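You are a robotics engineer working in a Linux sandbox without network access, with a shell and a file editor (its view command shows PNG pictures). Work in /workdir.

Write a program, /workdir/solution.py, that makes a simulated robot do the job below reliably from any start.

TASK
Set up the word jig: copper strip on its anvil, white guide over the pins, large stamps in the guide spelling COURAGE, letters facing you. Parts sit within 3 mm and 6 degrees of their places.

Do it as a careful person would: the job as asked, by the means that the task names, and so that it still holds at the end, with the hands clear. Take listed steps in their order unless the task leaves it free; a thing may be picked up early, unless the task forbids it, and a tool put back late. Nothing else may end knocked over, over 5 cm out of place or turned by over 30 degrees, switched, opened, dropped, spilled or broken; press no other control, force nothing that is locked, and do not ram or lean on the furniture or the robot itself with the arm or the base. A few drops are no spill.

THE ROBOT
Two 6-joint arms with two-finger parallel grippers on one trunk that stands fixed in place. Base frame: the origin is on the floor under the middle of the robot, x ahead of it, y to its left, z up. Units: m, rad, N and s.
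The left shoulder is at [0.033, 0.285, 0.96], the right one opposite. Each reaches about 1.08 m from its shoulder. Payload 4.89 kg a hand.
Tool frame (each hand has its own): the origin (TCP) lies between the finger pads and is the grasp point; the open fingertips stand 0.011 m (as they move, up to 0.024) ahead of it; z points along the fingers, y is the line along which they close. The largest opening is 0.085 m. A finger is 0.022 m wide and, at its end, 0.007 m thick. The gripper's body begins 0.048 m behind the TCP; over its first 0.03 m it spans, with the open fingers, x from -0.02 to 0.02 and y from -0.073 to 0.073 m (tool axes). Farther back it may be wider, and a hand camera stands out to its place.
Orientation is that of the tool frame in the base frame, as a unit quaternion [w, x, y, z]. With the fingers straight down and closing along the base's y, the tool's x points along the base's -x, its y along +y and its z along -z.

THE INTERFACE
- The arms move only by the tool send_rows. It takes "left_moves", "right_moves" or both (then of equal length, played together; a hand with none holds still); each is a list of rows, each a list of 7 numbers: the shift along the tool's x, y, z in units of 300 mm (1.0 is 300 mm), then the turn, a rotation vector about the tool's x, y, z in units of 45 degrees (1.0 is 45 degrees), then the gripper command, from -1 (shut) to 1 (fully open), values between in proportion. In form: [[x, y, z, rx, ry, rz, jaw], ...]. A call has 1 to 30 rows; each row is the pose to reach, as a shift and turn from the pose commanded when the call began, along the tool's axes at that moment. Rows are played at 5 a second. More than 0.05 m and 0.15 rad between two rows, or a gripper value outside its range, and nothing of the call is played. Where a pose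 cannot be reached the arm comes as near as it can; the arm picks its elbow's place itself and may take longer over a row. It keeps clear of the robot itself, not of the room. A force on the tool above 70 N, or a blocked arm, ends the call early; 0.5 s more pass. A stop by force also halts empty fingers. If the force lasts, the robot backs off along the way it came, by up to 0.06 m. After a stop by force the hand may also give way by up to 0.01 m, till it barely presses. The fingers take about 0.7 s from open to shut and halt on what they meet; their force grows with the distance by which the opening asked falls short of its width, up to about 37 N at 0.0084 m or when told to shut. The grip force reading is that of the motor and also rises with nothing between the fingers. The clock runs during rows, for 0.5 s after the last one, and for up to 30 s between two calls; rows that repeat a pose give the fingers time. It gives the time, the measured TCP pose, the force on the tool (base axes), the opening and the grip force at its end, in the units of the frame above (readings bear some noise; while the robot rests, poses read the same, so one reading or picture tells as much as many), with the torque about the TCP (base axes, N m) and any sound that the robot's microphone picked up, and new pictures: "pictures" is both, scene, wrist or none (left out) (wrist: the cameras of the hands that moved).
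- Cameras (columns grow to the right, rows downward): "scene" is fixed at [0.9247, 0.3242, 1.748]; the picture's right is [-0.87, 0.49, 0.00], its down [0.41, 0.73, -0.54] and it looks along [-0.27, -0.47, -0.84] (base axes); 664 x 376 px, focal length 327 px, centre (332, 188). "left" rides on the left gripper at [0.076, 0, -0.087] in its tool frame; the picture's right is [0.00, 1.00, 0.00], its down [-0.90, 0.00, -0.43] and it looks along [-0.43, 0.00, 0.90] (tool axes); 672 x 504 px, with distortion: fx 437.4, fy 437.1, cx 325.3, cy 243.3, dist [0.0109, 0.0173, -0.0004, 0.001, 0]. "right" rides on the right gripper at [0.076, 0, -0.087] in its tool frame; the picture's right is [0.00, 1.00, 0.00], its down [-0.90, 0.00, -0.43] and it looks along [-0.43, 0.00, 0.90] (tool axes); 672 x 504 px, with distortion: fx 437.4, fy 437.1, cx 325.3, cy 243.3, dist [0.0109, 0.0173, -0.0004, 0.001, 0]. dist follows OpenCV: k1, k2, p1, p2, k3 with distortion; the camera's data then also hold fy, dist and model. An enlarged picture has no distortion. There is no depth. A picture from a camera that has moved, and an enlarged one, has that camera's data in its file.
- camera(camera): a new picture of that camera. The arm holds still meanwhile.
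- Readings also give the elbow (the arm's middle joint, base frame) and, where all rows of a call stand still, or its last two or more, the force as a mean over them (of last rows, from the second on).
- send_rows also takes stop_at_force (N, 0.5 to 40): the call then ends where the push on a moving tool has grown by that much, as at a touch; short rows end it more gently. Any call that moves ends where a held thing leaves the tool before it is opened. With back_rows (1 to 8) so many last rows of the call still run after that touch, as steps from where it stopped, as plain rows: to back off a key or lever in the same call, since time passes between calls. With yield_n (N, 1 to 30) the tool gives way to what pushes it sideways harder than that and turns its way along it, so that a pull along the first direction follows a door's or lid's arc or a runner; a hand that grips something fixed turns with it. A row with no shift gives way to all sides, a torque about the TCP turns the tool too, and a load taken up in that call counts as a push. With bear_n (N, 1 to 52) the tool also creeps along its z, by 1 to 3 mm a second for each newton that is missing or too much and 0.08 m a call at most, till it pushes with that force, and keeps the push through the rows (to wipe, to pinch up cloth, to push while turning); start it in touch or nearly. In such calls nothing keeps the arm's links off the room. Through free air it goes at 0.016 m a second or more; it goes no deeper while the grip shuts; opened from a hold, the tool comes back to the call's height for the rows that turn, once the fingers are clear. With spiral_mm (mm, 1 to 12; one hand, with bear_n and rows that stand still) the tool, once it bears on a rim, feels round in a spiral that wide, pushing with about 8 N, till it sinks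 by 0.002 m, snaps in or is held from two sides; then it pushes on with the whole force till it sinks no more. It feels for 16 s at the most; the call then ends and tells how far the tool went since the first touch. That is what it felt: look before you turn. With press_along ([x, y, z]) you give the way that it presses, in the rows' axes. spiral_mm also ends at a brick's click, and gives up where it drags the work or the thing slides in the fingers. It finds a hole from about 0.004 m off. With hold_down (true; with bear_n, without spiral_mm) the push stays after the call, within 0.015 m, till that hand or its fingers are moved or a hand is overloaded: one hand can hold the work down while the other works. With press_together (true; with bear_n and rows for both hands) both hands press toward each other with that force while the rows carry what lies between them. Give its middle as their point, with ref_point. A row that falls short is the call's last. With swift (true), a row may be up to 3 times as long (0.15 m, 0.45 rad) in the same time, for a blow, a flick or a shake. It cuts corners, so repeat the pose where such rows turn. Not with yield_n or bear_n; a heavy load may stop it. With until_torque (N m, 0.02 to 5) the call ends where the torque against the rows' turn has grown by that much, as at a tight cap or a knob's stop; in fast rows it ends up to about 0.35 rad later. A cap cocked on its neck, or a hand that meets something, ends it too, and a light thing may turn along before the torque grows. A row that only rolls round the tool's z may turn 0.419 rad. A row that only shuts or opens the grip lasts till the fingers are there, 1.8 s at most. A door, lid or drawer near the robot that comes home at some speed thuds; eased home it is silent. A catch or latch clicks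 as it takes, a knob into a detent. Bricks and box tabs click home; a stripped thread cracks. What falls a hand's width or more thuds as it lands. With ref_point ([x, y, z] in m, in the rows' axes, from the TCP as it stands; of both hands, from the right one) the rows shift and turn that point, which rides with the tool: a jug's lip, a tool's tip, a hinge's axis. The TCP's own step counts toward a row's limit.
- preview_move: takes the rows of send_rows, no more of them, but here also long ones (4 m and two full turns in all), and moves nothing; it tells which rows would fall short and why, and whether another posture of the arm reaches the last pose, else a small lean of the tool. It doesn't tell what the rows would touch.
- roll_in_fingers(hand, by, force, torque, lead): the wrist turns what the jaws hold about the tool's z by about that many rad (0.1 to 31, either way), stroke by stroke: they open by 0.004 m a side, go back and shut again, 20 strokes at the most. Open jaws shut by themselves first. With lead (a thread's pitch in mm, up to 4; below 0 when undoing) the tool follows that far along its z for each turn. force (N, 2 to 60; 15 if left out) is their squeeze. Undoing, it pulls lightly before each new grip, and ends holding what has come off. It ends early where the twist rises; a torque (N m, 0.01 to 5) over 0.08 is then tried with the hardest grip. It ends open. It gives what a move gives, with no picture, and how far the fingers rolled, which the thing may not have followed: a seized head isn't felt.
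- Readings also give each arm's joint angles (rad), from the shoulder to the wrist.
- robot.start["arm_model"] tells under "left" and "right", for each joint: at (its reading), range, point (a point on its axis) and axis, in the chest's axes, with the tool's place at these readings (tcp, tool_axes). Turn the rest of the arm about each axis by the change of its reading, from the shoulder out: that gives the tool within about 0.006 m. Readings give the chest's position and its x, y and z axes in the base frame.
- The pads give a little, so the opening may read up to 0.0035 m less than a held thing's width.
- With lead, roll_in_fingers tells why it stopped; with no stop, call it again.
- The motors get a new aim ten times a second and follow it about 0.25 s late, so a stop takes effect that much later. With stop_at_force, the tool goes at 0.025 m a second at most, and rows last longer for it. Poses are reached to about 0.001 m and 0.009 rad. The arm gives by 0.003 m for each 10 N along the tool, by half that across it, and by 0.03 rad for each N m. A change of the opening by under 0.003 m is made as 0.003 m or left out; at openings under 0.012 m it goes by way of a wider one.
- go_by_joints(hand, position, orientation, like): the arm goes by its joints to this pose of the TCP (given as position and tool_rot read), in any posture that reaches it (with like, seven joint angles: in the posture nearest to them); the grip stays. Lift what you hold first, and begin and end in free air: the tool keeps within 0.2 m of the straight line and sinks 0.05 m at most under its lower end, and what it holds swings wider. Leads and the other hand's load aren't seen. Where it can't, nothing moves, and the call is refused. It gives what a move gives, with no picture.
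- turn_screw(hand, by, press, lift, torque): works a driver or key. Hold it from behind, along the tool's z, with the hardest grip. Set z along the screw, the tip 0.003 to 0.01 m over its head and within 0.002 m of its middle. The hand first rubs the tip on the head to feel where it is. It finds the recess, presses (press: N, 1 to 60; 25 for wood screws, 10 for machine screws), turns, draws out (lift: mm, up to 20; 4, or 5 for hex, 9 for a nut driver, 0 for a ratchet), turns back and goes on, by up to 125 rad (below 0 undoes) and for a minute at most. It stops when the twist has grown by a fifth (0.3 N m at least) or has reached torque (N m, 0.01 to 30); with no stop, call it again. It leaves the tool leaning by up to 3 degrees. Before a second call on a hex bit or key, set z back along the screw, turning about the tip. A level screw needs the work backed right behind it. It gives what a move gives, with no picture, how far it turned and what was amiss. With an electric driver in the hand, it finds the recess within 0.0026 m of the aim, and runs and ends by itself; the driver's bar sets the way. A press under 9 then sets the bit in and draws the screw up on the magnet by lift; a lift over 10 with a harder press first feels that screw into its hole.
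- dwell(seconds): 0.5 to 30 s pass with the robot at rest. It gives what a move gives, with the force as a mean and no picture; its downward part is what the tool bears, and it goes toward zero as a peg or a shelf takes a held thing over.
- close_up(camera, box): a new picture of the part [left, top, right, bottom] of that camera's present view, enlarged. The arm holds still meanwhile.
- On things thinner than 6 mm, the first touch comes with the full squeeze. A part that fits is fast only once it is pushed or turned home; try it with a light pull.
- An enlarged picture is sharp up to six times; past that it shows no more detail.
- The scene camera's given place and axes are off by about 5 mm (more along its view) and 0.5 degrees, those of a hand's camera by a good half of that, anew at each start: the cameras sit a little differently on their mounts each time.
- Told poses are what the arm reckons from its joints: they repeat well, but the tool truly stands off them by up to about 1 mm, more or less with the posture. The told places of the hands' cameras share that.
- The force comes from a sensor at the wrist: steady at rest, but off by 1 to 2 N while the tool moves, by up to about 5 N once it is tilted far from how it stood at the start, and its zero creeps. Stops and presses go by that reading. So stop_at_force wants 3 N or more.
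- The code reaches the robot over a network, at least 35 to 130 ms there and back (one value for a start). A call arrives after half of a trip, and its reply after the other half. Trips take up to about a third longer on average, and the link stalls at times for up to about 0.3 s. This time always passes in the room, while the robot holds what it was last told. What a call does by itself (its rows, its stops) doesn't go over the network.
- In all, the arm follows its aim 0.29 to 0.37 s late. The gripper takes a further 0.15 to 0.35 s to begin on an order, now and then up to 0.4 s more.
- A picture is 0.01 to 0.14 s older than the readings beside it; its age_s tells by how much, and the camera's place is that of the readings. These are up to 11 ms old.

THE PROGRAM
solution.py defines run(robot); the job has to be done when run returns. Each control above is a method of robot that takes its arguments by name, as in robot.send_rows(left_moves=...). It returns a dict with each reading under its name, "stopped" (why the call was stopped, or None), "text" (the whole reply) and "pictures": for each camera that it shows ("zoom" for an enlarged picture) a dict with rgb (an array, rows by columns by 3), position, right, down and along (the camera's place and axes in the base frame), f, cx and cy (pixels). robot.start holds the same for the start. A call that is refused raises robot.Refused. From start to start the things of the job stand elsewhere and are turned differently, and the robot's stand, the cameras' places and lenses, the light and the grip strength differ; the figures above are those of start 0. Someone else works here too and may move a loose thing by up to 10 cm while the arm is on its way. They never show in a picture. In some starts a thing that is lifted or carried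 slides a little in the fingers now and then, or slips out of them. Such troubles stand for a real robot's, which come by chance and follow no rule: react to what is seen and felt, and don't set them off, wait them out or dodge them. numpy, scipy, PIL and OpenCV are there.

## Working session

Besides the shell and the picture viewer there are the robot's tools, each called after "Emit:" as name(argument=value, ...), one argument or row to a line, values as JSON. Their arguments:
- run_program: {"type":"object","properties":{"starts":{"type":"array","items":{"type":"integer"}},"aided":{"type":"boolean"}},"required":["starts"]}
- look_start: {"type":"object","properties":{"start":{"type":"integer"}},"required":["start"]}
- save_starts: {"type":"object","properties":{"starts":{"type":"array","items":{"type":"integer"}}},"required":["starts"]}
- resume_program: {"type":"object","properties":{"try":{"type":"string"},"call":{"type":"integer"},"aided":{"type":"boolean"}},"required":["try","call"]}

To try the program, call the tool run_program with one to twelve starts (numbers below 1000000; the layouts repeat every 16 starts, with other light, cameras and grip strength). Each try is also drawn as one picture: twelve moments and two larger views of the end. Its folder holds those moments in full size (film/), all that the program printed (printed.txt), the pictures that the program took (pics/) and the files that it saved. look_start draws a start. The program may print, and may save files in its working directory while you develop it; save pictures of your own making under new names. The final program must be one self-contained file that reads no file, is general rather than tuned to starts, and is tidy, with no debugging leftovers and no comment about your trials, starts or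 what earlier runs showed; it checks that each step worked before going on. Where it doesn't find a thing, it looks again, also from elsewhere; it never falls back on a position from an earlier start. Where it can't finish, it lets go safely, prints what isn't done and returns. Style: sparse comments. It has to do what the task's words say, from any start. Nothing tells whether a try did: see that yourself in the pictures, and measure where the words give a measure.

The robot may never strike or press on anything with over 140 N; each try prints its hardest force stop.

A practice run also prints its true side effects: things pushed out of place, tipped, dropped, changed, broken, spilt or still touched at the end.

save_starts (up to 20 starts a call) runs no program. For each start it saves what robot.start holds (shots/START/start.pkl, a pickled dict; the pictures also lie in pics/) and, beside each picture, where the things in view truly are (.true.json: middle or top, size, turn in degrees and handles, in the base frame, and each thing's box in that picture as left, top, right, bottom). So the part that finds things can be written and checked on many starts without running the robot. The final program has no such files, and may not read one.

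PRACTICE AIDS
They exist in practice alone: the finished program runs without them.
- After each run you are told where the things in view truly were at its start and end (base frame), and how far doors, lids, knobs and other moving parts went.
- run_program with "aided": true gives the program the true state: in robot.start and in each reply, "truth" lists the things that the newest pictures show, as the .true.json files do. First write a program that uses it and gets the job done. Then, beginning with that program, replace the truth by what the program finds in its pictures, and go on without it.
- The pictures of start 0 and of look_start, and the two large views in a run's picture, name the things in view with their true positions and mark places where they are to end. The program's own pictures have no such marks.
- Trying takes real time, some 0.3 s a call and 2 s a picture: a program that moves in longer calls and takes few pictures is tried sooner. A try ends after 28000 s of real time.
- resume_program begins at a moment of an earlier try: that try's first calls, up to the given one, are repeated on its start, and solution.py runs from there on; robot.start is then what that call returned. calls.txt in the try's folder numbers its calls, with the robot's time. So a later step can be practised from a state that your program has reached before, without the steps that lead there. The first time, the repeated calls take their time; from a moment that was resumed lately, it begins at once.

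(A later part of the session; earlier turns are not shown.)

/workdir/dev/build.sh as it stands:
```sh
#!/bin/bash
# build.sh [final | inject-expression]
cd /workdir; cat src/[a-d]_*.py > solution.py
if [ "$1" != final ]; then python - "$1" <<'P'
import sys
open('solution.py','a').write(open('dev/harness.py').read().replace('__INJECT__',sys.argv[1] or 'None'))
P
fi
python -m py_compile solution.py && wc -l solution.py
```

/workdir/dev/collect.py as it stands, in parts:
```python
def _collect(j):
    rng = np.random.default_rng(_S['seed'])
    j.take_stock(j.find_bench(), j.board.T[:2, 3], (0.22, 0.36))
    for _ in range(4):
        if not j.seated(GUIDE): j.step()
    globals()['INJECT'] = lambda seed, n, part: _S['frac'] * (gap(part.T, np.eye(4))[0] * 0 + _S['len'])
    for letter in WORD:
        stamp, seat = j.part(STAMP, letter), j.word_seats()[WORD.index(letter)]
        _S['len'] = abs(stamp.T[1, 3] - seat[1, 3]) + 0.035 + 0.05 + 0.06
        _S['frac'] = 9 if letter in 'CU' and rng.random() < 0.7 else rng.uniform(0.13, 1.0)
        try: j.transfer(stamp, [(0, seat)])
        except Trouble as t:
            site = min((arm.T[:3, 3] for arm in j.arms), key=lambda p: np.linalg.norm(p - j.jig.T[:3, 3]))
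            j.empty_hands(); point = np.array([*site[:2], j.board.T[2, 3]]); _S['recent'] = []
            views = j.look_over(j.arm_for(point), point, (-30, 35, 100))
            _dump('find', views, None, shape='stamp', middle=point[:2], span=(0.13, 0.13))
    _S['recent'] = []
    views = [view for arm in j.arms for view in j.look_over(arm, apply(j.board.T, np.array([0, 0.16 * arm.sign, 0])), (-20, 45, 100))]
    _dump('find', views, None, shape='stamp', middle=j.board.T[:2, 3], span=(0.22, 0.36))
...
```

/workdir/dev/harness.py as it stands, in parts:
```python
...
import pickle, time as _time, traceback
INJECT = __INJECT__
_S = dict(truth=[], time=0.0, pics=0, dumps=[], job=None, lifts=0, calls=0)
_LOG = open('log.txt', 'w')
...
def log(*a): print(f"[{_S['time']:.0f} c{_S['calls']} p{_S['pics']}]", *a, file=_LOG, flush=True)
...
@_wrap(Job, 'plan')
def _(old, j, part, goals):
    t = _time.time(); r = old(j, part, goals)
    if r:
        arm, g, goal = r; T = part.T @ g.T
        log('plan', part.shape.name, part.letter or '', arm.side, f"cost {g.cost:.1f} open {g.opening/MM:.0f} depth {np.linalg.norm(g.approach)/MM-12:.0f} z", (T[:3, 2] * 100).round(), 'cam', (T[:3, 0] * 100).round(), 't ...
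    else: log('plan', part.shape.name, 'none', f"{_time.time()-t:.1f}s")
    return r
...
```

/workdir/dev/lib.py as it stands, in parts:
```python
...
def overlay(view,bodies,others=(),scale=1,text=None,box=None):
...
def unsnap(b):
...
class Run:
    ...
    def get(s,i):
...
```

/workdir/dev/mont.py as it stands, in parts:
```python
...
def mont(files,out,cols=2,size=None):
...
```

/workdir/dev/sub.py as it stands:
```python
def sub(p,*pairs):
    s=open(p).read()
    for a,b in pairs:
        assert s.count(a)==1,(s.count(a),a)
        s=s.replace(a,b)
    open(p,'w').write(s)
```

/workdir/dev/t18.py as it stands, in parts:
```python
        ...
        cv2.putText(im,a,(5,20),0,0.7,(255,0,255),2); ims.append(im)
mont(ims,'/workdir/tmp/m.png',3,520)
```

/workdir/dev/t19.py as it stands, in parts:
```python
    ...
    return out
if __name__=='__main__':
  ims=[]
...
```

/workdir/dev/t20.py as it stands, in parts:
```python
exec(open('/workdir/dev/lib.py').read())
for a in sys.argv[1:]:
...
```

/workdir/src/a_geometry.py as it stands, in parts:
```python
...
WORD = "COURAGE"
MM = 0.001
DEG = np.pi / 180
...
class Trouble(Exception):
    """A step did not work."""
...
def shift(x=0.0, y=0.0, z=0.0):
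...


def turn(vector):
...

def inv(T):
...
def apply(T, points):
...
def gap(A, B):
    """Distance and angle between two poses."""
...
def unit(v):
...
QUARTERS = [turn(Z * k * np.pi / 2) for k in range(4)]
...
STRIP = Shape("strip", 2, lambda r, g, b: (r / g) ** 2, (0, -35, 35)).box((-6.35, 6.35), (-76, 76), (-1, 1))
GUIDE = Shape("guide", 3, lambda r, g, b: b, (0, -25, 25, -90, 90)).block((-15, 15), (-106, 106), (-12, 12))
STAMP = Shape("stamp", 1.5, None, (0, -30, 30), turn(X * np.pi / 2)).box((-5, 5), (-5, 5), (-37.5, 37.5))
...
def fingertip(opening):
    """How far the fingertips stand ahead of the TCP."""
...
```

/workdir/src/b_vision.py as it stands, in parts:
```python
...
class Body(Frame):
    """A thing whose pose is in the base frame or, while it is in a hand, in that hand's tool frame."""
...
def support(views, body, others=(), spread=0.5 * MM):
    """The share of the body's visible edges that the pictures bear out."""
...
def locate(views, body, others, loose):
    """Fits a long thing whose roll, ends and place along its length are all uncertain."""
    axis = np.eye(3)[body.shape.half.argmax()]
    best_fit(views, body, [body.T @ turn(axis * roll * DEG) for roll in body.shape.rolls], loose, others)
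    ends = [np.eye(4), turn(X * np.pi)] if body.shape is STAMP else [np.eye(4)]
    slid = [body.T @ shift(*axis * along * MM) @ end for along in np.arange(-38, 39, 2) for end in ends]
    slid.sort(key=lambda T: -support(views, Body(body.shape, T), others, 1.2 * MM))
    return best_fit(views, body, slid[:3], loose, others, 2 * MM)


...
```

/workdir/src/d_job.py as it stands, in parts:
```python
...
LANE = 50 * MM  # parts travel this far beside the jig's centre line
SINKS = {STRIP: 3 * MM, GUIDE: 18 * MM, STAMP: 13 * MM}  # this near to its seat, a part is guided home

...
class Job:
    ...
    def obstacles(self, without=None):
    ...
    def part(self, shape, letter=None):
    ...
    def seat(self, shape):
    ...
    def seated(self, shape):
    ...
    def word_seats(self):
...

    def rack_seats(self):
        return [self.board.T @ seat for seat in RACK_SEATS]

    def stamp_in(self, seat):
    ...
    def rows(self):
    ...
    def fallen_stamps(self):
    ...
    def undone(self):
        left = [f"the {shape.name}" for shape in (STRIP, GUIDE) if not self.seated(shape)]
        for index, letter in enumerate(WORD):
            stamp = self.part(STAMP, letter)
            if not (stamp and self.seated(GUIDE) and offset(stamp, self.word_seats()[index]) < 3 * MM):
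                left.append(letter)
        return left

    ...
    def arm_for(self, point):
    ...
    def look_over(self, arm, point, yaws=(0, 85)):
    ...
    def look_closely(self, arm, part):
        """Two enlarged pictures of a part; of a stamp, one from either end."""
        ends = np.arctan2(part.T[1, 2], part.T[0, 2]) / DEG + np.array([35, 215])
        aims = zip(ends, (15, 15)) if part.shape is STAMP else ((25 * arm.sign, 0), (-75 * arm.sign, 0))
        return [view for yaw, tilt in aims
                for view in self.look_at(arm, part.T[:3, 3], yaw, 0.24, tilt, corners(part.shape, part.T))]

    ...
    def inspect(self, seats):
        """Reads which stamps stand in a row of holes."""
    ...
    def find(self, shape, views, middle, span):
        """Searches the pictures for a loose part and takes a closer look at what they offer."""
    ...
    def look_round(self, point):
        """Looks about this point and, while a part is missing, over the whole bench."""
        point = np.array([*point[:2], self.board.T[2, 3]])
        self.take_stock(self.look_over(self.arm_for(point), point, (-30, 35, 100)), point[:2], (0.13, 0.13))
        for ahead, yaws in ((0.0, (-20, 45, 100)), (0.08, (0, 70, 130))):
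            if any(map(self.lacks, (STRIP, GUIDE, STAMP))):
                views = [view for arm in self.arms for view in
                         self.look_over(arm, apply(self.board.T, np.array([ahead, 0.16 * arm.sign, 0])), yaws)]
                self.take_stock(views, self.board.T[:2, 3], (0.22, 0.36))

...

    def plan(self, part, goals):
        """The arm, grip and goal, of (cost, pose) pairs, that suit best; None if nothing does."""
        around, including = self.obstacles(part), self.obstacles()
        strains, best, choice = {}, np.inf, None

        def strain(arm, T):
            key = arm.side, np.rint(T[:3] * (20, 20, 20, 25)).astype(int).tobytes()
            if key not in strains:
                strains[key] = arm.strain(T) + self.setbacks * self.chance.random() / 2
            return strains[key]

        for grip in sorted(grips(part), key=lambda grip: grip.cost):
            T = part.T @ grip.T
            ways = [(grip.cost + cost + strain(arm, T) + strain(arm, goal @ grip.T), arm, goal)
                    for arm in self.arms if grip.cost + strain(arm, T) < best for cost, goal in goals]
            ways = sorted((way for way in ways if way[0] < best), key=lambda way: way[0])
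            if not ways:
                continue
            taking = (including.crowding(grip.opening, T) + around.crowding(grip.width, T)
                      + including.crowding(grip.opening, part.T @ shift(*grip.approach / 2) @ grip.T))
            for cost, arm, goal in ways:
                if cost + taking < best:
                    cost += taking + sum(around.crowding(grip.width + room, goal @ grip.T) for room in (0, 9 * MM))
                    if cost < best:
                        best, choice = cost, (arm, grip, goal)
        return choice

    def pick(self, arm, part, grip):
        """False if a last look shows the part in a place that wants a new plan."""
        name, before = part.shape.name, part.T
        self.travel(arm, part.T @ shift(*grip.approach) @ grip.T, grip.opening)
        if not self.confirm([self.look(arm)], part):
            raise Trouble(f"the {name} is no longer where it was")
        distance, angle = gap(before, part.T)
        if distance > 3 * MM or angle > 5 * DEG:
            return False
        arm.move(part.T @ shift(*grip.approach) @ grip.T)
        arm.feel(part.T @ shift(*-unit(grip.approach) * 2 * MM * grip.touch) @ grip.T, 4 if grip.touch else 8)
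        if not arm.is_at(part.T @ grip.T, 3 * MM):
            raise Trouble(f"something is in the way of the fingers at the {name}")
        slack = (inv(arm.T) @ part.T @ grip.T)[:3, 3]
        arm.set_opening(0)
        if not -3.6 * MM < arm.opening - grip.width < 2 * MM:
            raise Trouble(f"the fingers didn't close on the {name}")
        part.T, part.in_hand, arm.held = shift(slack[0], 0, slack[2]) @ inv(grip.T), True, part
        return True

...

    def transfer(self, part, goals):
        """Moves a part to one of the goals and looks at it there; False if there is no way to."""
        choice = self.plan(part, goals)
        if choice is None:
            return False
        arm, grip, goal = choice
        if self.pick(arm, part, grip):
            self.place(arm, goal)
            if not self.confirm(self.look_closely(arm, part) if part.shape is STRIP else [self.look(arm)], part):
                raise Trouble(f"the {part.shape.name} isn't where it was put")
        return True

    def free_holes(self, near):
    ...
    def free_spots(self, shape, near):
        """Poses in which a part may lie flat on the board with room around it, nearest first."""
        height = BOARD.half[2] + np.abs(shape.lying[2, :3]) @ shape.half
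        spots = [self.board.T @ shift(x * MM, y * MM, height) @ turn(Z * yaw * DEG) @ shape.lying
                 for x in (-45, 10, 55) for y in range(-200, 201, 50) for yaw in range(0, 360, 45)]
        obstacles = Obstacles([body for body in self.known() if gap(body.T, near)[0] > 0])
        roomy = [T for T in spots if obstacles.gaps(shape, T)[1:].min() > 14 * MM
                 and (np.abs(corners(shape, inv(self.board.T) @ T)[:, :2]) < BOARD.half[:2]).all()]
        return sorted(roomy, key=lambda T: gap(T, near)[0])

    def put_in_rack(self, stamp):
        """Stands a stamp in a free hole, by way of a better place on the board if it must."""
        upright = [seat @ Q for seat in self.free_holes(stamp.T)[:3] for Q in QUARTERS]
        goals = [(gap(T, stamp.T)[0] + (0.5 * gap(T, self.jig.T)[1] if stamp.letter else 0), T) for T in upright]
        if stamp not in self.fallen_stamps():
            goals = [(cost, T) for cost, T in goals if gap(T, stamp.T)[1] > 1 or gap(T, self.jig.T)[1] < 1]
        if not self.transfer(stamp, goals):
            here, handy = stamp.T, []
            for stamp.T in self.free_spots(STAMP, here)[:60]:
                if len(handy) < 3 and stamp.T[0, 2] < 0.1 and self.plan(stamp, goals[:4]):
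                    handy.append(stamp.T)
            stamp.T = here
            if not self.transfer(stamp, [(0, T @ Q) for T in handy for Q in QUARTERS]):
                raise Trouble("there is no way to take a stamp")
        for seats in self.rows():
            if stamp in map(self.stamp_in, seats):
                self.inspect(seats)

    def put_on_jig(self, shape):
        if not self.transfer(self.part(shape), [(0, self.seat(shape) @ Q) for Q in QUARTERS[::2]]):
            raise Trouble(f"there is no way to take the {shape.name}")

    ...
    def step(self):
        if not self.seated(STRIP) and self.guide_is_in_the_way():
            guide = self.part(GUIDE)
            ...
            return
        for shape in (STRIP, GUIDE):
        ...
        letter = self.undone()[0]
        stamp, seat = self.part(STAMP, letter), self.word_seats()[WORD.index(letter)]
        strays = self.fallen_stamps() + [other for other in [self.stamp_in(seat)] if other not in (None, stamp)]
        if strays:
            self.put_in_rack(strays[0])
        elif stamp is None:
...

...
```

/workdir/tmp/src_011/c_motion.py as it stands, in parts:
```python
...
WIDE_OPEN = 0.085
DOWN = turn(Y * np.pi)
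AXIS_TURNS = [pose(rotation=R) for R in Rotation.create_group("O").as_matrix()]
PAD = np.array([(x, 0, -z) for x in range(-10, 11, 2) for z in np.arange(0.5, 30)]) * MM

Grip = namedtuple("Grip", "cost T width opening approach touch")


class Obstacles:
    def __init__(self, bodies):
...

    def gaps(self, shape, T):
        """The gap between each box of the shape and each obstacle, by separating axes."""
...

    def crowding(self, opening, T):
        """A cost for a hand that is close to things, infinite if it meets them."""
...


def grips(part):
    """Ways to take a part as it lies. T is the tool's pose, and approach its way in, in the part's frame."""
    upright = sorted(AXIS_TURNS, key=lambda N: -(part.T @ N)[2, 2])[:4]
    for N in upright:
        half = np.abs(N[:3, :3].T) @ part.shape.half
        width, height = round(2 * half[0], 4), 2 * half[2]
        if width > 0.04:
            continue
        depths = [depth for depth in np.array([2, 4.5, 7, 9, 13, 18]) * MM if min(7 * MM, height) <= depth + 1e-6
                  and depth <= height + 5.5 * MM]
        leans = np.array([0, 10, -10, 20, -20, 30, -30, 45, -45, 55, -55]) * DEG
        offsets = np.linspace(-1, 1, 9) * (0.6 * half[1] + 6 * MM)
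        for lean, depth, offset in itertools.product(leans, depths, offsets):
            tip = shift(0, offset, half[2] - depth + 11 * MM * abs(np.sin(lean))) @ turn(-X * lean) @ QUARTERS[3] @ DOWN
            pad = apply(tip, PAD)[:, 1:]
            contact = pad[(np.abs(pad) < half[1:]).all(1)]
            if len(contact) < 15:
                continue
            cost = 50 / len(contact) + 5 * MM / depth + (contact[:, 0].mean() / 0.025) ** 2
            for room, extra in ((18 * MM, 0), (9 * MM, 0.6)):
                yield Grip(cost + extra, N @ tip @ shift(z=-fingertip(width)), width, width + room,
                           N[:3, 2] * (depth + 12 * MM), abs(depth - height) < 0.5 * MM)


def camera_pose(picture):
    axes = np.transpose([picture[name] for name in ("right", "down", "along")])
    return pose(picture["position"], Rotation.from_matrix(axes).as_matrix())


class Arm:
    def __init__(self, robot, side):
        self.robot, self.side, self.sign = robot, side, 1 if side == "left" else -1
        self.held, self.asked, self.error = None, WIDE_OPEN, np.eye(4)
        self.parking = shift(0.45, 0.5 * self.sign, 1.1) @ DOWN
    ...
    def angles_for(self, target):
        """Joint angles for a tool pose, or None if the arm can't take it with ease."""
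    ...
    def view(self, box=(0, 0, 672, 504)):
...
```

```bash
cd /workdir && cat > dev/t21.py <<'E'
exec(open('/workdir/dev/lib.py').read())
r=Run(sys.argv[1]); ims=[]
for i,d in enumerate(r.d):
    if d['tag']=='held' and int(sys.argv[2])<=d['calls']<=int(sys.argv[3]):
        d,views,known=r.get(i); v=views[0]; others=[b for b in known if not b.in_hand]
        for k in ('body','after'):
            b=unsnap(d[k]); ims.append(overlay(v,[b],others,1,f"{d['calls']} {k} {support([v],b,others):.2f}")[60:,110:560])
            cv2.putText(ims[-1],f"{d['calls']} {k} {support([v],b,others):.2f}",(5,20),0,0.6,(255,0,255),2)
mont(ims,'/workdir/tmp/m.png',4,450)
E
python dev/t21.py 011_start23 150 165
```

```text
(no output)
```

View /workdir/tmp/m.png

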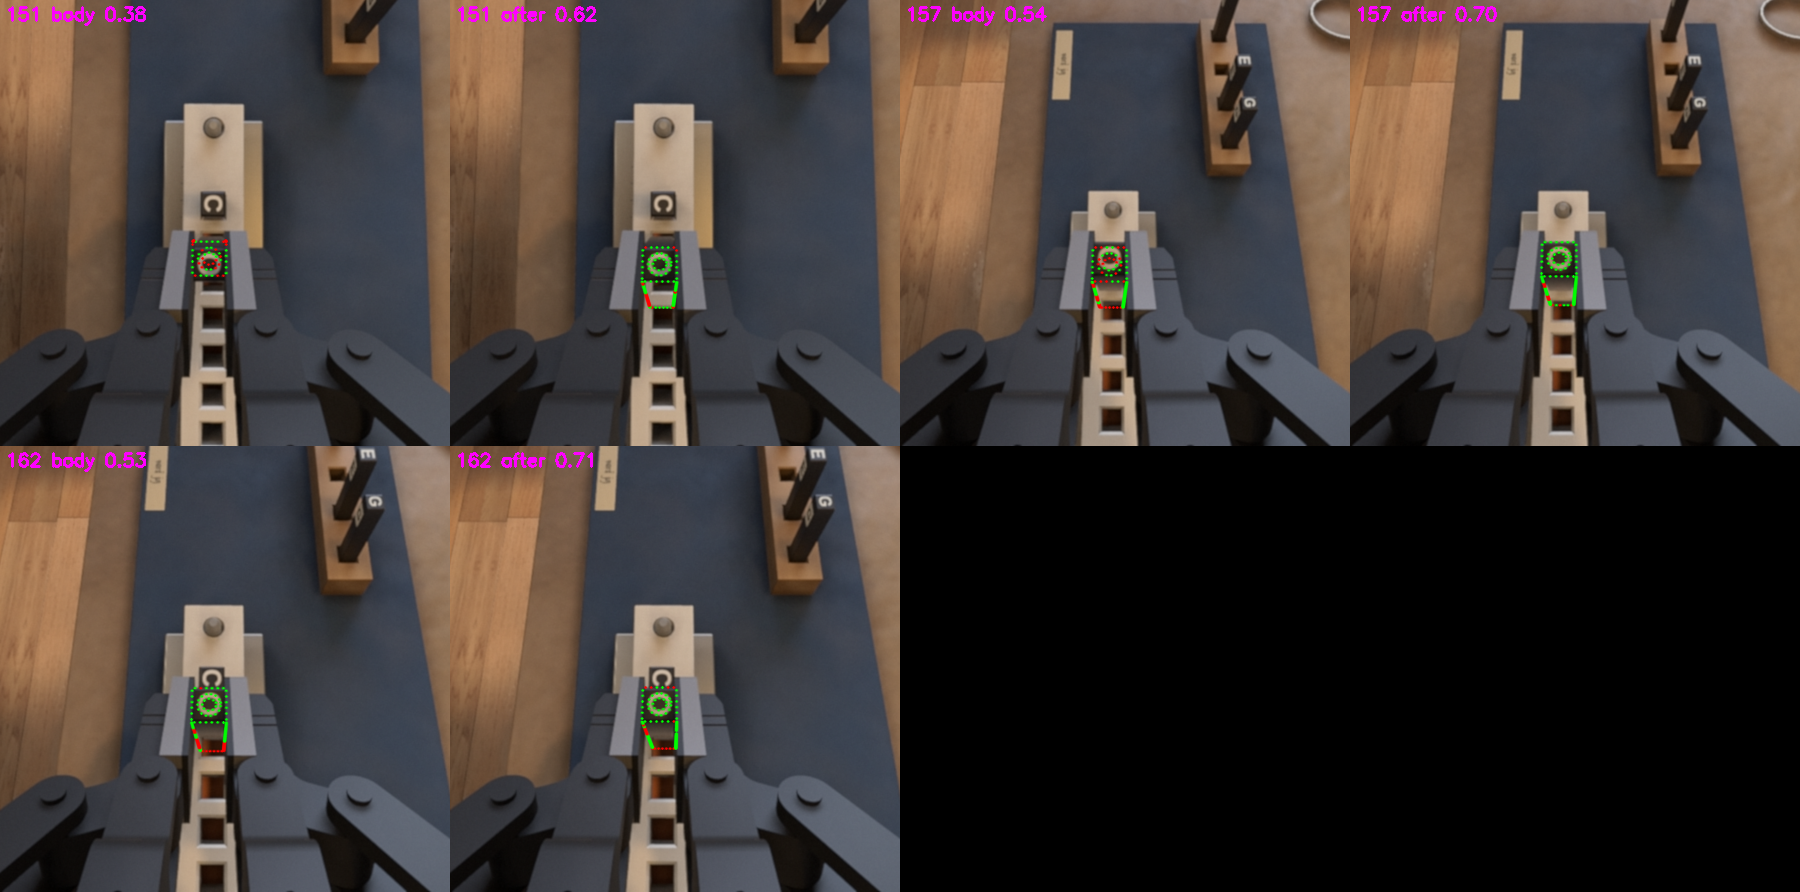

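```bash
cd /workdir && python - <<'E'
exec(open('dev/sub.py').read())
s=open('src/c_motion.py').read()
a=s.index("class Obstacles:"); b=s.index("def grips(")
obst=s[a:b]; s=s[:a]+s[b:]
a=s.index("def grips("); b=s.index("def camera_pose(")
s=s[:a]+'''def grips(part, eye):
    """Ways to take a part as it lies, so that a camera at `eye` on the tool still sees its length.

    In the part's frame, T is the tool's pose, approach its way in and holding its pose once the part is squeezed.
    """
    upright = sorted(AXIS_TURNS, key=lambda N: -(part.T @ N)[2, 2])[:4]
    for N in upright:
        half = np.abs(N[:3, :3].T) @ part.shape.half
        width, height = round(2 * half[0], 4), 2 * half[2]
        if width > WIDE_OPEN - 9 * MM:
            continue
        depths = [depth for depth in np.array([2, 4.5, 7, 9, 13, 18]) * MM if min(7 * MM, height) <= depth + 1e-6
                  and depth <= height + 5.5 * MM]
        leans = np.array([0, 10, -10, 20, -20, 30, -30, 45, -45, 55, -55]) * DEG
        offsets = np.linspace(-1, 1, 9) * (0.6 * half[1] + 6 * MM)
        rolls = (0, 15, -15) if width == round(height, 4) else (0,)
        for lean, depth, offset in itertools.product(leans, depths, offsets):
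            tip = shift(0, offset, half[2] - depth + 11 * MM * abs(np.sin(lean))) @ turn(-X * lean) @ QUARTERS[3] @ DOWN
            pad = apply(tip, PAD)[:, 1:]
            contact = pad[(np.abs(pad) < half[1:]).all(1)]
            holding = N @ tip @ shift(z=-fingertip(width))
            if len(contact) < 15 or abs(unit(apply(holding, eye))[part.shape.half.argmax()]) > 0.92:
                continue
            cost = 50 / len(contact) + 5 * MM / depth + (contact[:, 0].mean() / 0.025) ** 2
            for roll, (room, extra) in itertools.product(rolls, ((18 * MM, 0), (9 * MM, 0.6))):
                rolled = turn(N[:3, 1] * roll * DEG) @ shift(*N[:3, 2] * 1.5 * MM * bool(roll))
                yield Grip(cost + extra + 2 * bool(roll), rolled @ holding, holding, width, min(width + room, WIDE_OPEN),
                           (rolled @ N)[:3, 2] * (depth + 12 * MM), abs(depth - height) < 0.5 * MM)


'''+s[b:]
s=s.replace('"cost T width opening approach touch"','"cost T holding width opening approach touch"')
open('src/c_motion.py','w').write(s)
open('src/a_geometry.py','a').write("\n\n"+obst.rstrip()+"\n")
sub('src/b_vision.py',
("""    slid.sort(key=lambda T: -support(views, Body(body.shape, T), others, 1.2 * MM))
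""","""    obstacles = Obstacles(others)
    slid.sort(key=lambda T: (obstacles.gaps(body.shape, T).min() < -5 * MM)
              - support(views, Body(body.shape, T), others, 1.2 * MM))
"""))
sub('src/d_job.py',
("sorted(grips(part), key","sorted(grips(part, self.arms[0].mount.T[:3, 3]), key"),
("strain(arm, goal @ grip.T), arm, goal)","strain(arm, goal @ grip.holding), arm, goal)"),
("cost += taking + sum(around.crowding(grip.width + room, goal @ grip.T) for room in (0, 9 * MM))","cost += taking + sum(around.crowding(grip.width + room, goal @ grip.holding)\n                                         for room in (0, 9 * MM))"),
("shift(slack[0], 0, slack[2]) @ inv(grip.T)","shift(slack[0], 0, slack[2]) @ inv(grip.holding)"),
)
E
cat > dev/t22.py <<'E'
# graspability of fallen stamps
exec(open('/workdir/dev/lib.py').read())
from multiprocessing import Pool
class R: start=pickle.load(open('/workdir/shots/8/start.pkl','rb'))
def mk(J,n):
    j=Job(R); j.board.T=shift(J[0]+0.04,J[1],0.8045); j.jig.T=shift(*J,0.817); j.table.T=j.board.T.copy(); j.fixed=[j.board,j.jig]
    j.parts=[Body(STRIP,j.seat(STRIP)),Body(GUIDE,j.seat(GUIDE))]
    for l,s in zip('URONGECA',j.rack_seats()):
        k=WORD.find(l)
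        if k==n: continue
        b=Body(STAMP,j.word_seats()[k] if 0<=k<n else s); b.letter=l if k>=0 else None; j.parts.append(b)
    return j
def sample(seed):
    rng=np.random.default_rng(seed); J=(rng.choice([0.645,0.745,0.795]),rng.choice([-0.05,0,0.05,0.1])); n=rng.integers(7); j=mk(J,n); ob=j.obstacles()
    y=rng.uniform(-0.2,0.2); yaw=rng.uniform(0,2*np.pi) if rng.random()<0.5 else rng.normal(np.pi*rng.integers(2),0.35)
    x=rng.uniform(0.0,0.08)
    for dx in sorted(np.arange(-0.1,0.1,0.001),key=abs):
        T=shift(J[0]+x+dx,J[1]+y,0.814)@turn(Z*yaw)@STAMP.lying@QUARTERS[rng.integers(4)]
        if ob.gaps(STAMP,T).min()>-1e-5: break
    b=Body(STAMP,T); b.letter=WORD[n]; j.parts.append(b); return j,b
def desc(part,c):
    if c is None: return 'none'
    arm,g,goal=c; return f"{arm.side[0]} w{g.width/MM:.0f} o{g.opening/MM:.0f} d{np.linalg.norm(g.approach)/MM-12:.0f} roll{gap(g.T,g.holding)[1]/DEG:.0f} tilt{np.arccos(-(part.T@g.T)[2,2])/DEG:.0f}>{np.arccos(-(goal@g.holding)[2,2])/DEG:.0f} c{g.cost:.1f}"
def case(seed):
    j,b=sample(seed); out=[]; t=time.time(); T0=b.T
    def transfer(part,goals):
        c=j.plan(part,goals); out.append(desc(part,c))
        if c: part.T=c[2]
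        return c is not None
    j.transfer=transfer; j.inspect=lambda s:None; ok=False
    try:
        for k in range(4):
            if b.letter not in j.undone(): ok=True; break
            j.step()
    except Trouble as e: out.append(str(e))
    return ok,f"{seed} {'ok ' if ok else 'BAD'} J{j.jig.T[:2,3]} {b.letter} at{((T0-j.jig.T)[:2,3]/MM).round()} yaw{np.arctan2(T0[1,2],T0[0,2])/DEG:.0f} {time.time()-t:.0f}s "+' | '.join(out)
if __name__=='__main__':
    with Pool(2) as P: res=P.map(case,eval(sys.argv[1]),1)
    print('\n'.join(r for ok,r in res if not ok or len(sys.argv)>2)); print(sum(ok for ok,_ in res),len(res))
E
time OMP_NUM_THREADS=1 python dev/t22.py 'range(24)' v
```

```text
0 ok  J[0.8  0.05] R at[  34. -184.] yaw-157 7s r w10 o28 d9 roll0 tilt30>60 c1.9 | r w10 o28 d18 roll0 tilt20>20 c1.0
1 ok  J[0.74 0.05] G at[  46. -142.] yaw108 36s none | r w10 o28 d7 roll0 tilt0>0 c1.4 | r w10 o28 d7 roll0 tilt30>60 c2.7 | r w10 o28 d18 roll0 tilt0>0 c0.8
2 ok  J[0.8 0. ] C at[ 58. 126.] yaw126 6s l w10 o28 d7 roll0 tilt55>35 c4.0 | l w10 o28 d18 roll0 tilt0>0 c0.8
3 ok  J[ 0.8  -0.05] O at[ 41. 121.] yaw-99 38s none | l w10 o28 d7 roll0 tilt10>10 c1.6 | l w10 o28 d9 roll0 tilt45>45 c1.8 | l w10 o28 d18 roll0 tilt10>10 c0.9
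4 ok  J[0.8 0.1] E at[ 30. 190.] yaw129 6s l w10 o28 d9 roll0 tilt30>60 c1.7 | l w10 o28 d18 roll0 tilt0>0 c0.8
5 ok  J[0.8 0.1] C at[48.  6.] yaw-71 35s none | l w10 o19 d7 roll15 tilt18>10 c5.3 | l w10 o19 d7 roll15 tilt33>60 c5.3 | l w10 o28 d18 roll0 tilt0>0 c0.8
6 ok  J[0.74 0.05] R at[ 51. -52.] yaw-95 22s none | r w75 o85 d7 roll0 tiltnan>nan c2.1 | r w10 o19 d7 roll15 tilt33>60 c5.1 | r w10 o19 d18 roll0 tilt10>10 c1.5
7 ok  J[0.8  0.05] A at[ 70. 110.] yaw18 47s none | l w10 o28 d7 roll0 tilt0>0 c1.4 | l w10 o19 d7 roll15 tilt33>60 c5.7 | l w10 o28 d18 roll0 tilt10>10 c0.9
8 ok  J[0.8 0. ] O at[ 60. -73.] yaw44 36s none | r w10 o28 d7 roll0 tiltnan>nan c1.7 | r w10 o28 d7 roll0 tilt30>60 c2.7 | r w10 o19 d18 roll0 tilt0>0 c1.4
9 ok  J[0.74 0.1 ] E at[73. 41.] yaw-67 7s l w10 o19 d7 roll15 tilt33>60 c5.3 | l w10 o28 d18 roll0 tilt0>0 c0.8
10 ok  J[0.8 0.1] O at[ 33. 131.] yaw95 6s l w10 o28 d7 roll0 tilt45>45 c4.1 | l w10 o19 d18 roll0 tilt0>0 c1.4
11 ok  J[ 0.65 -0.05] G at[74. 41.] yaw-37 5s r w10 o28 d9 roll0 tilt30>60 c1.9 | l w10 o19 d18 roll0 tilt0>0 c1.4
12 ok  J[0.74 0.  ] E at[  38. -124.] yaw36 5s l w10 o19 d7 roll15 tilt33>60 c5.7 | r w10 o28 d18 roll0 tilt0>0 c0.8
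13 ok  J[0.8 0.1] G at[ 74. 124.] yaw-62 6s l w10 o19 d7 roll15 tilt33>60 c5.3 | l w10 o28 d18 roll0 tilt0>0 c0.8
14 ok  J[0.65 0.1 ] A at[44. 81.] yaw-97 26s none | l w75 o85 d9 roll0 tilt20>20 c2.7 | l w10 o19 d7 roll15 tilt33>60 c5.1 | l w10 o28 d18 roll0 tilt0>0 c0.8
15 ok  J[0.8  0.05] A at[ 51. -62.] yaw116 33s none | r w10 o19 d7 roll0 tiltnan>nan c3.2 | l w10 o19 d7 roll15 tilt33>60 c6.3 | r w10 o28 d18 roll0 tilt20>20 c1.0
16 ok  J[0.74 0.05] G at[ -22. -162.] yaw134 5s r w10 o28 d7 roll0 tilt55>35 c4.0 | r w10 o28 d18 roll0 tilt0>0 c0.8
17 ok  J[0.8 0.1] C at[68. 23.] yaw-13 29s none | l w10 o28 d7 roll0 tiltnan>nan c1.4 | l w10 o28 d9 roll0 tilt30>60 c1.9 | l w10 o28 d18 roll0 tiltnan>nan c0.8
18 ok  J[0.8 0. ] O at[ 45. -88.] yaw-101 28s none | r w75 o85 d7 roll0 tilt10>10 c2.3 | r w10 o19 d7 roll15 tilt33>60 c5.3 | r w10 o19 d18 roll0 tilt20>20 c1.6
19 ok  J[0.74 0.  ] U at[ 66. -90.] yaw22 22s none | r w10 o28 d7 roll0 tilt0>nan c1.4 | r w10 o28 d7 roll0 tilt30>60 c2.5 | r w10 o28 d18 roll0 tilt0>0 c0.8
20 ok  J[0.8 0. ] O at[  16. -151.] yaw-82 4s r w10 o28 d7 roll0 tilt30>60 c3.1 | r w10 o28 d18 roll0 tilt20>20 c1.0
21 ok  J[0.65 0.1 ] U at[78. 84.] yaw137 19s none | l w10 o28 d7 roll0 tilt10>10 c1.6 | r w10 o19 d7 roll15 tilt33>60 c5.7 | r w10 o28 d18 roll0 tilt0>0 c0.8
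22 ok  J[0.8 0. ] A at[  48. -165.] yaw-61 32s none | r w10 o28 d7 roll0 tilt10>10 c2.0 | r w10 o28 d9 roll0 tilt30>60 c1.7 | r w10 o28 d18 roll0 tilt10>10 c0.9
23 ok  J[0.65 0.05] U at[  37. -149.] yaw145 23s none | r w10 o28 d7 roll0 tiltnan>nan c1.4 | r w10 o28 d9 roll0 tilt30>60 c1.7 | r w10 o28 d18 roll0 tilt0>0 c0.8
24 24/workdir/dev/t22.py:23: RuntimeWarning: invalid value encountered in arccos
  arm,g,goal=c; return f"{arm.side[0]} w{g.width/MM:.0f} o{g.opening/MM:.0f} d{np.linalg.norm(g.approach)/MM-12:.0f} roll{gap(g.T,g.holding)[1]/DEG:.0f} tilt{np.arccos(-(part.T@g.T)[2,2])/DEG:.0f}>{np.arccos(-(goal@g.holding)[2,2])/DEG:.0f} c{g.cost:.1f}"
/workdir/dev/t22.py:23: RuntimeWarning: invalid value encountered in arccos
  arm,g,goal=c; return f"{arm.side[0]} w{g.width/MM:.0f} o{g.opening/MM:.0f} d{np.linalg.norm(g.approach)/MM-12:.0f} roll{gap(g.T,g.holding)[1]/DEG:.0f} tilt{np.arccos(-(part.T@g.T)[2,2])/DEG:.0f}>{np.arccos(-(goal@g.holding)[2,2])/DEG:.0f} c{g.cost:.1f}"

real	4m3.960s
user	7m45.977s
sys	0m0.256s
```

```bash
cd /workdir && python - <<'E'
exec(open('dev/sub.py').read())
s=open('src/c_motion.py').read()
a=s.index("def grips("); b=s.index("def camera_pose(")
s=s[:a]+'''def grips(part):
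    """Ways to take a part as it lies, the soundest first."""
    upright = np.argsort([-(part.T @ N)[2, 2] for N in AXIS_TURNS])[:4]
    return sorted((grip for i in upright for grip in grips_from(part.shape, i)), key=lambda grip: grip.cost)


@functools.cache
def grips_from(shape, side):
    """Grips from above once the shape is turned by AXIS_TURNS[side], with the part's length in the camera's view."""
    N, found = AXIS_TURNS[side], []
    half = np.abs(N[:3, :3].T) @ shape.half
    width, height = round(2 * half[0], 4), round(2 * half[2], 4)
    depths = [depth for depth in np.array([2, 4.5, 7, 9, 13, 18]) * MM
              if min(7 * MM, height) <= depth + 1e-6 and depth <= height + 5.5 * MM and width < WIDE_OPEN - 9 * MM]
    leans = np.array([0, 10, -10, 20, -20, 30, -30, 38, -38, 45, -45, 55, -55]) * DEG
    offsets = np.linspace(-1, 1, 9) * (0.6 * half[1] + 6 * MM)
    rolls = (0, 15, -15) if width == height else (0,)  # a square bar rolls flat against the pads
    for lean, depth, offset in itertools.product(leans, depths, offsets):
        tip = shift(0, offset, half[2] - depth + 11 * MM * abs(np.sin(lean))) @ turn(-X * lean) @ QUARTERS[3] @ DOWN
        pad = apply(tip, PAD)[:, 1:]
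        contact = pad[(np.abs(pad) < half[1:]).all(1)]
        holding = N @ tip @ shift(z=-fingertip(width))
        if len(contact) < 15 or abs(unit(apply(holding, EYE))[shape.half.argmax()]) > 0.92:
            continue
        cost = 50 / len(contact) + 5 * MM / depth + (contact[:, 0].mean() / 0.025) ** 2
        for roll, (room, extra) in itertools.product(rolls, ((18 * MM, 0), (9 * MM, 0.6))):
            rolled = turn(N[:3, 1] * roll * DEG) @ shift(*N[:3, 2] * 1.5 * MM * bool(roll))
            found.append(Grip(cost + extra + 2 * bool(roll), rolled @ holding, holding, width,
                              min(width + room, WIDE_OPEN), (rolled @ N)[:3, 2] * (depth + 12 * MM), depth == height))
    return found


'''+s[b:]
s=s.replace('''Grip = namedtuple(''','''EYE = np.array([76, 0, -87]) * MM

# In the part's frame: the tool's pose before (T) and after (holding) the squeeze, and its way in (approach).
Grip = namedtuple(''')
open('src/c_motion.py','w').write(s)
sub('src/d_job.py',
("""def plan(self, part, goals):
        \"\"\"The arm, grip and goal, of (cost, pose) pairs, that suit best; None if nothing does.\"\"\"""",
"""def plan(self, part, goals, limit=np.inf):
        \"\"\"The arm, grip and goal, of (cost, pose) pairs, that suit best; None if all cost more than the limit.\"\"\""""),
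("strains, best, choice = {}, np.inf, None","strains, best, choice = {}, limit, None"),
("""        for grip in sorted(grips(part, self.arms[0].mount.T[:3, 3]), key=lambda grip: grip.cost):
""","""        for grip in grips(part):
            if grip.cost > best:
                break
"""),
("        return choice\n","        self.last_cost = best\n        return choice\n"),
("""def transfer(self, part, goals):""","""def transfer(self, part, goals, limit=np.inf):"""),
("choice = self.plan(part, goals)","choice = self.plan(part, goals, limit)"))
sub('dev/t22.py',("def transfer(part,goals):\n        c=j.plan(part,goals); out.append(desc(part,c))","def transfer(part,goals,limit=np.inf):\n        c=j.plan(part,goals,limit); out.append(desc(part,c)+f'={j.last_cost:.1f}')"),
("np.arccos(-(part.T@g.T)[2,2])","np.arccos(-0.999999*(part.T@g.T)[2,2])"),("np.arccos(-(goal@g.holding)[2,2])","np.arccos(-0.999999*(goal@g.holding)[2,2])"))
E
cat > dev/t23.py <<'E'
exec(open('/workdir/dev/t22.py').read().split("if __name__")[0])
for J,n in (((0.795,0.1),3),((0.645,-0.05),5)):
    j=mk(J,n); b=Body(STAMP,j.jig.T@shift(0.05,0,0)); b.letter=WORD[n]; j.parts.append(b)
    goals=[(0,s@Q) for s in j.free_holes(b.T)[:3] for Q in QUARTERS]
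    print(J,[((T-j.jig.T)[:2,3]/MM).round() for _,T in goals[::4]])
    for x,y in ((95,0),(95,60),(50,150),(-5,170),(-5,-150)):
        out=[]
        for yaw in range(0,360,45):
            b.T=j.jig.T@shift(x*MM,y*MM,-0.003)@turn(Z*yaw*DEG)@STAMP.lying
            c=j.plan(b,goals,9); out.append(f"{np.arctan2(b.T[1,2],b.T[0,2])/DEG:.0f}:"+(f"{j.last_cost:.1f} "+desc(b,c).split()[5] if c else '-'))
        print(x,y,out)
E
time OMP_NUM_THREADS=1 python dev/t23.py
```

```text
(0.795, 0.1) [array([  85., -192.]), array([  85., -224.]), array([ 85., 224.])]
95 0 ['-90:4.4 tilt45>45', '-45:-', '-0:-', '45:7.9 tilt33>60', '90:3.8 tilt38>52', '135:7.4 tilt33>60', '180:-', '-135:4.2 tilt30>60']
95 60 ['-90:4.8 tilt55>35', '-45:-', '-0:-', '45:-', '90:4.1 tilt30>60', '135:4.2 tilt30>60', '180:-', '-135:7.3 tilt40>52']
50 150 ['-90:-', '-45:-', '-0:-', '45:-', '90:-', '135:4.1 tilt30>60', '180:6.2 tilt30>60', '-135:7.1 tilt33>60']
-5 170 ['-90:4.7 tilt30>60', '-45:-', '-0:4.9 tilt30>60', '45:4.4 tilt30>60', '90:3.8 tilt38>52', '135:3.8 tilt30>60', '180:3.8 tilt30>60', '-135:7.1 tilt33>60']
-5 -150 ['-90:4.5 tilt55>35', '-45:8.0 tilt33>60', '-0:-', '45:-', '90:-', '135:8.7 tilt56>35', '180:5.2 tilt30>60', '-135:5.2 tilt55>35']
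(0.645, -0.05) [array([ 85., 160.]), array([  85., -192.]), array([ 85., 224.])]
95 0 ['-90:3.7 tilt30>60', '-45:3.6 tilt30>60', '-0:7.3 tilt33>60', '45:3.8 tilt30>60', '90:3.6 tilt30>60', '135:6.9 tilt33>60', '180:-', '-135:6.1 tilt30>60']
95 60 ['-90:3.6 tilt30>60', '-45:3.6 tilt30>60', '-0:7.5 tilt33>60', '45:3.6 tilt30>60', '90:3.7 tilt30>60', '135:3.9 tilt30>60', '180:-', '-135:6.9 tilt33>60']
50 150 ['-90:8.4 tilt33>60', '-45:-', '-0:8.0 tilt33>60', '45:-', '90:-', '135:3.8 tilt30>60', '180:5.9 tilt30>60', '-135:6.8 tilt33>60']
-5 170 ['-90:3.6 tilt30>60', '-45:-', '-0:3.9 tilt30>60', '45:3.8 tilt30>60', '90:3.6 tilt30>60', '135:3.5 tilt30>60', '180:3.5 tilt30>60', '-135:6.8 tilt33>60']
-5 -150 ['-90:4.5 tilt55>35', '-45:8.1 tilt33>60', '-0:5.7 tilt30>60', '45:-', '90:-', '135:8.8 tilt56>35', '180:5.2 tilt30>60', '-135:5.2 tilt55>35']
real	5m2.232s
user	5m0.556s
sys	0m0.122s
```

```bash
cd /workdir && python - <<'E'
exec(open('dev/sub.py').read())
s=open('src/d_job.py').read()
a=s.index("    def put_in_rack("); b=s.index("    def put_on_jig(")
s=s[:a]+'''    def stand_up(self, stamp):
        """Stands a stamp in a rack or in its own hole, by way of a handier place on the board if that is safer."""
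        upright = [seat @ Q for seat in self.free_holes(stamp.T)[:3] for Q in QUARTERS]
        goals = [(gap(T, stamp.T)[0] + (0.2 * gap(T, self.jig.T)[1] if stamp.letter else 0), T) for T in upright]
        if stamp not in self.fallen_stamps():
            goals = [(cost, T) for cost, T in goals if gap(T, stamp.T)[1] > 1 or gap(T, self.jig.T)[1] < 1]
        elif stamp.letter and self.seated(GUIDE) and not self.stamp_in(self.own_seat(stamp.letter)):
            goals.append((-0.7, self.own_seat(stamp.letter)))
        if not (self.transfer(stamp, goals, HANDY + 0.5 * (1 + self.setbacks))
                or self.transfer(stamp, self.handy_spots(stamp, upright)) or self.transfer(stamp, goals)):
            raise Trouble("there is no way to take a stamp")
        for seats in self.rows():
            if stamp in map(self.stamp_in, seats):
                self.inspect(seats)

    def handy_spots(self, stamp, holes):
        """Goals on the board from which the stamp is easily stood in one of these holes."""
        here, handy = stamp.T, []
        for stamp.T in self.free_spots(STAMP, here):
            if len(handy) < 4 and abs(stamp.T[0, 2]) < 0.5 and self.plan(stamp, [(0, T) for T in holes], HANDY):
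                handy.append(stamp.T)
        stamp.T = here
        return [(0, T @ Q) for T in handy for Q in QUARTERS]

'''+s[b:]
s=s.replace("self.put_in_rack(","self.stand_up(")
open('src/d_job.py','w').write(s)
sub('src/d_job.py',
("SINKS = {","HANDY = 5  # a plan that costs less than this has room to spare\nSINKS = {"),
("    def rack_seats(self):","    def own_seat(self, letter):\n        return self.word_seats()[WORD.index(letter)]\n\n    def rack_seats(self):"),
("        for index, letter in enumerate(WORD):\n","        for letter in WORD:\n"),
("offset(stamp, self.word_seats()[index])","offset(stamp, self.own_seat(letter))"),
("self.part(STAMP, letter), self.word_seats()[WORD.index(letter)]","self.part(STAMP, letter), self.own_seat(letter)"),
("for yaw in range(0, 360, 45)]","for yaw in range(0, 360, 90)]"),
("""        \"\"\"Two enlarged pictures of a part; of a stamp, one from either end.\"\"\"
        ends = np.arctan2(part.T[1, 2], part.T[0, 2]) / DEG + np.array([35, 215])
        aims = zip(ends, (15, 15)) if part.shape is STAMP else ((25 * arm.sign, 0), (-75 * arm.sign, 0))
""","""        \"\"\"Enlarged pictures of a part; of a stamp, two from either end.\"\"\"
        ends = (np.arctan2(part.T[1, 2], part.T[0, 2]) / DEG + np.array([30, 150, 210, 330]) + 180) % 360 - 180
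        aims = [(yaw, 12) for yaw in sorted(ends)] if part.shape is STAMP else [(25 * arm.sign, 0), (-75 * arm.sign, 0)]
"""),
("point, (-30, 35, 100)), point[:2]","point, (-80, 0, 80, 160)), point[:2]"),
("((0.0, (-20, 45, 100)), (0.08, (0, 70, 130)))","((0.0, (-60, 20, 100, 170)), (0.06, (-110, -20, 60, 140)))"))
E
cat > dev/t24.py <<'E'
exec(open('/workdir/dev/t22.py').read().split("if __name__")[0])
for J in ((0.795,0.1),(0.795,-0.05),(0.645,-0.05)):
    j=mk(J,3); j.look=lambda arm,z=None:None; log=[]
    def travel(arm,T,o):
        e=T@arm.mount.T; q=arm.angles_for(T); log.append(f"{np.arctan2(e[1,2],e[0,2])/DEG:.0f}/{np.arccos(-e[2,2])/DEG:.0f}(q{q[5]:.1f})")
    j.travel=travel
    for dx,dy in ((50,0),(50,-60),(50,60),(70,-220),(70,220)):
        p=np.array([J[0]+dx*MM,J[1]+dy*MM,0.805]); log.clear(); arm=j.arm_for(p)
        j.look_over(arm,p,(-80,0,80,160)); log.append('| close')
        j.look_closely(arm,Body(STAMP,shift(*p)@STAMP.lying))
        print(J,dx,dy,arm.side,*log)
print(j.arms[0].limits)
E
time OMP_NUM_THREADS=1 python dev/t24.py
```

```text
(0.795, 0.1) 50 0 left 54/26(q1.7) -0/25(q0.2) -80/25(q-1.2) -135/18(q-2.6) | close -104/37(q-2.1) -60/37(q-0.9) 60/37(q1.4) 107/29(q2.4)
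(0.795, 0.1) 50 -60 left 54/25(q1.8) -0/25(q0.3) -80/25(q-1.2) -135/19(q-2.6) | close -104/38(q-2.0) -60/37(q-0.8) 60/37(q1.5) 86/22(q2.5)
(0.795, 0.1) 50 60 left 80/25(q1.6) -0/25(q0.2) -80/25(q-1.3) -136/18(q-2.7) | close -120/37(q-2.1) -60/37(q-1.0) 60/37(q1.4) 106/29(q2.4)
(0.795, 0.1) 70 -220 right -55/26(q1.7) -0/25(q0.2) 80/25(q-1.3) 136/18(q-2.6) | close -107/29(q2.4) -60/37(q1.4) 60/37(q-0.9) 104/37(q-2.0)
(0.795, 0.1) 70 220 left 80/25(q1.4) -0/25(q-0.0) -80/25(q-1.5) -141/16(q-2.9) | close -120/37(q-2.3) -60/37(q-1.2) 60/37(q1.1) 105/31(q2.2)
(0.795, -0.05) 50 0 right -54/25(q1.7) -0/25(q0.3) 80/25(q-1.2) 135/19(q-2.6) | close -86/22(q2.5) -45/40(q1.4) 60/37(q-0.8) 104/38(q-2.0)
(0.795, -0.05) 50 -60 right -55/26(q1.7) -0/25(q0.2) 80/25(q-1.3) 136/18(q-2.6) | close -85/23(q2.4) -60/37(q1.4) 60/37(q-0.9) 120/37(q-2.0)
(0.795, -0.05) 50 60 right -54/24(q1.8) -0/25(q0.4) 65/34(q-1.1) 134/20(q-2.5) | close -87/21(q2.5) -45/39(q1.5) 60/37(q-0.8) 105/39(q-1.9)
(0.795, -0.05) 70 -220 right -80/25(q1.5) -0/25(q0.0) 80/25(q-1.5) 139/16(q-2.8) | close -105/31(q2.2) -60/37(q1.2) 60/37(q-1.1) 120/37(q-2.2)
(0.795, -0.05) 70 220 left 55/26(q1.6) -0/25(q0.2) -80/25(q-1.3) -137/17(q-2.7) | close -120/37(q-2.1) -60/37(q-1.0) 60/37(q1.3) 106/30(q2.3)
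(0.645, -0.05) 50 0 right -80/25(q1.8) -0/25(q0.4) 80/25(q-1.1) 160/25(q-2.5) | close -120/37(q2.6) -60/37(q1.6) 60/37(q-0.8) 120/37(q-1.9)
(0.645, -0.05) 50 -60 right -80/25(q1.8) -0/25(q0.3) 80/25(q-1.2) 160/25(q-2.6) | close -120/37(q2.5) -60/37(q1.5) 60/37(q-0.9) 120/37(q-2.0)
(0.645, -0.05) 50 60 right -80/25(q1.9) -0/25(q0.5) 80/25(q-1.1) 160/25(q-2.4) | close -120/37(q2.6) -60/37(q1.6) 60/37(q-0.7) 120/37(q-1.8)
(0.645, -0.05) 70 -220 right -80/25(q1.5) -0/25(q0.0) 80/25(q-1.5) 160/25(q-2.8) | close -120/37(q2.3) -60/37(q1.2) 60/37(q-1.2) 120/37(q-2.2)
(0.645, -0.05) 70 220 left 80/25(q1.7) -0/25(q0.2) -80/25(q-1.3) -160/25(q-2.7) | close -120/37(q-2.1) -60/37(q-1.0) 60/37(q1.4) 120/37(q2.4)
[[-2.97  2.97]
 [-1.66  1.95]
 [ 0.03  2.86]
 [-1.15  4.76]
 [-2.97  2.97]
 [-3.05  3.05]]
real	0m1.728s
user	0m1.593s
sys	0m0.064s
```

```bash
cd /workdir && python - <<'E'
exec(open('dev/sub.py').read())
sub('dev/harness.py',("INJECT = __INJECT__\n","""def drops(**p):
    def f(seed, n, part):
        rng = np.random.default_rng([seed, n]); j = _S['job']; here = [a for a in j.arms if a.held][0].T @ part.T
        seat = j.own_seat(part.letter) if part.letter else j.jig.T
        length = np.abs(seat - here)[:2, 3].sum() + {STAMP: 0.085, STRIP: 0.07, GUIDE: 0.08}[part.shape]
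        if j.setbacks == 0 and rng.random() < p.get(part.shape.name, 0): return rng.uniform(0.03, length)
    return f
INJECT = __INJECT__
"""),
("def _(old, j, part, goals):\n    t = _time.time(); r = old(j, part, goals)\n    if r:","def _(old, j, part, goals, limit=np.inf):\n    t = _time.time(); r = old(j, part, goals, limit)\n    if limit == HANDY: return r\n    if r:"),
("f\"cost {g.cost:.1f} open","f\"cost {g.cost:.1f}/{getattr(j, 'last_cost', 0):.1f} open"))
E
dev/build.sh 'drops(stamp=0.45)'
```

```text
1462 solution.py
```

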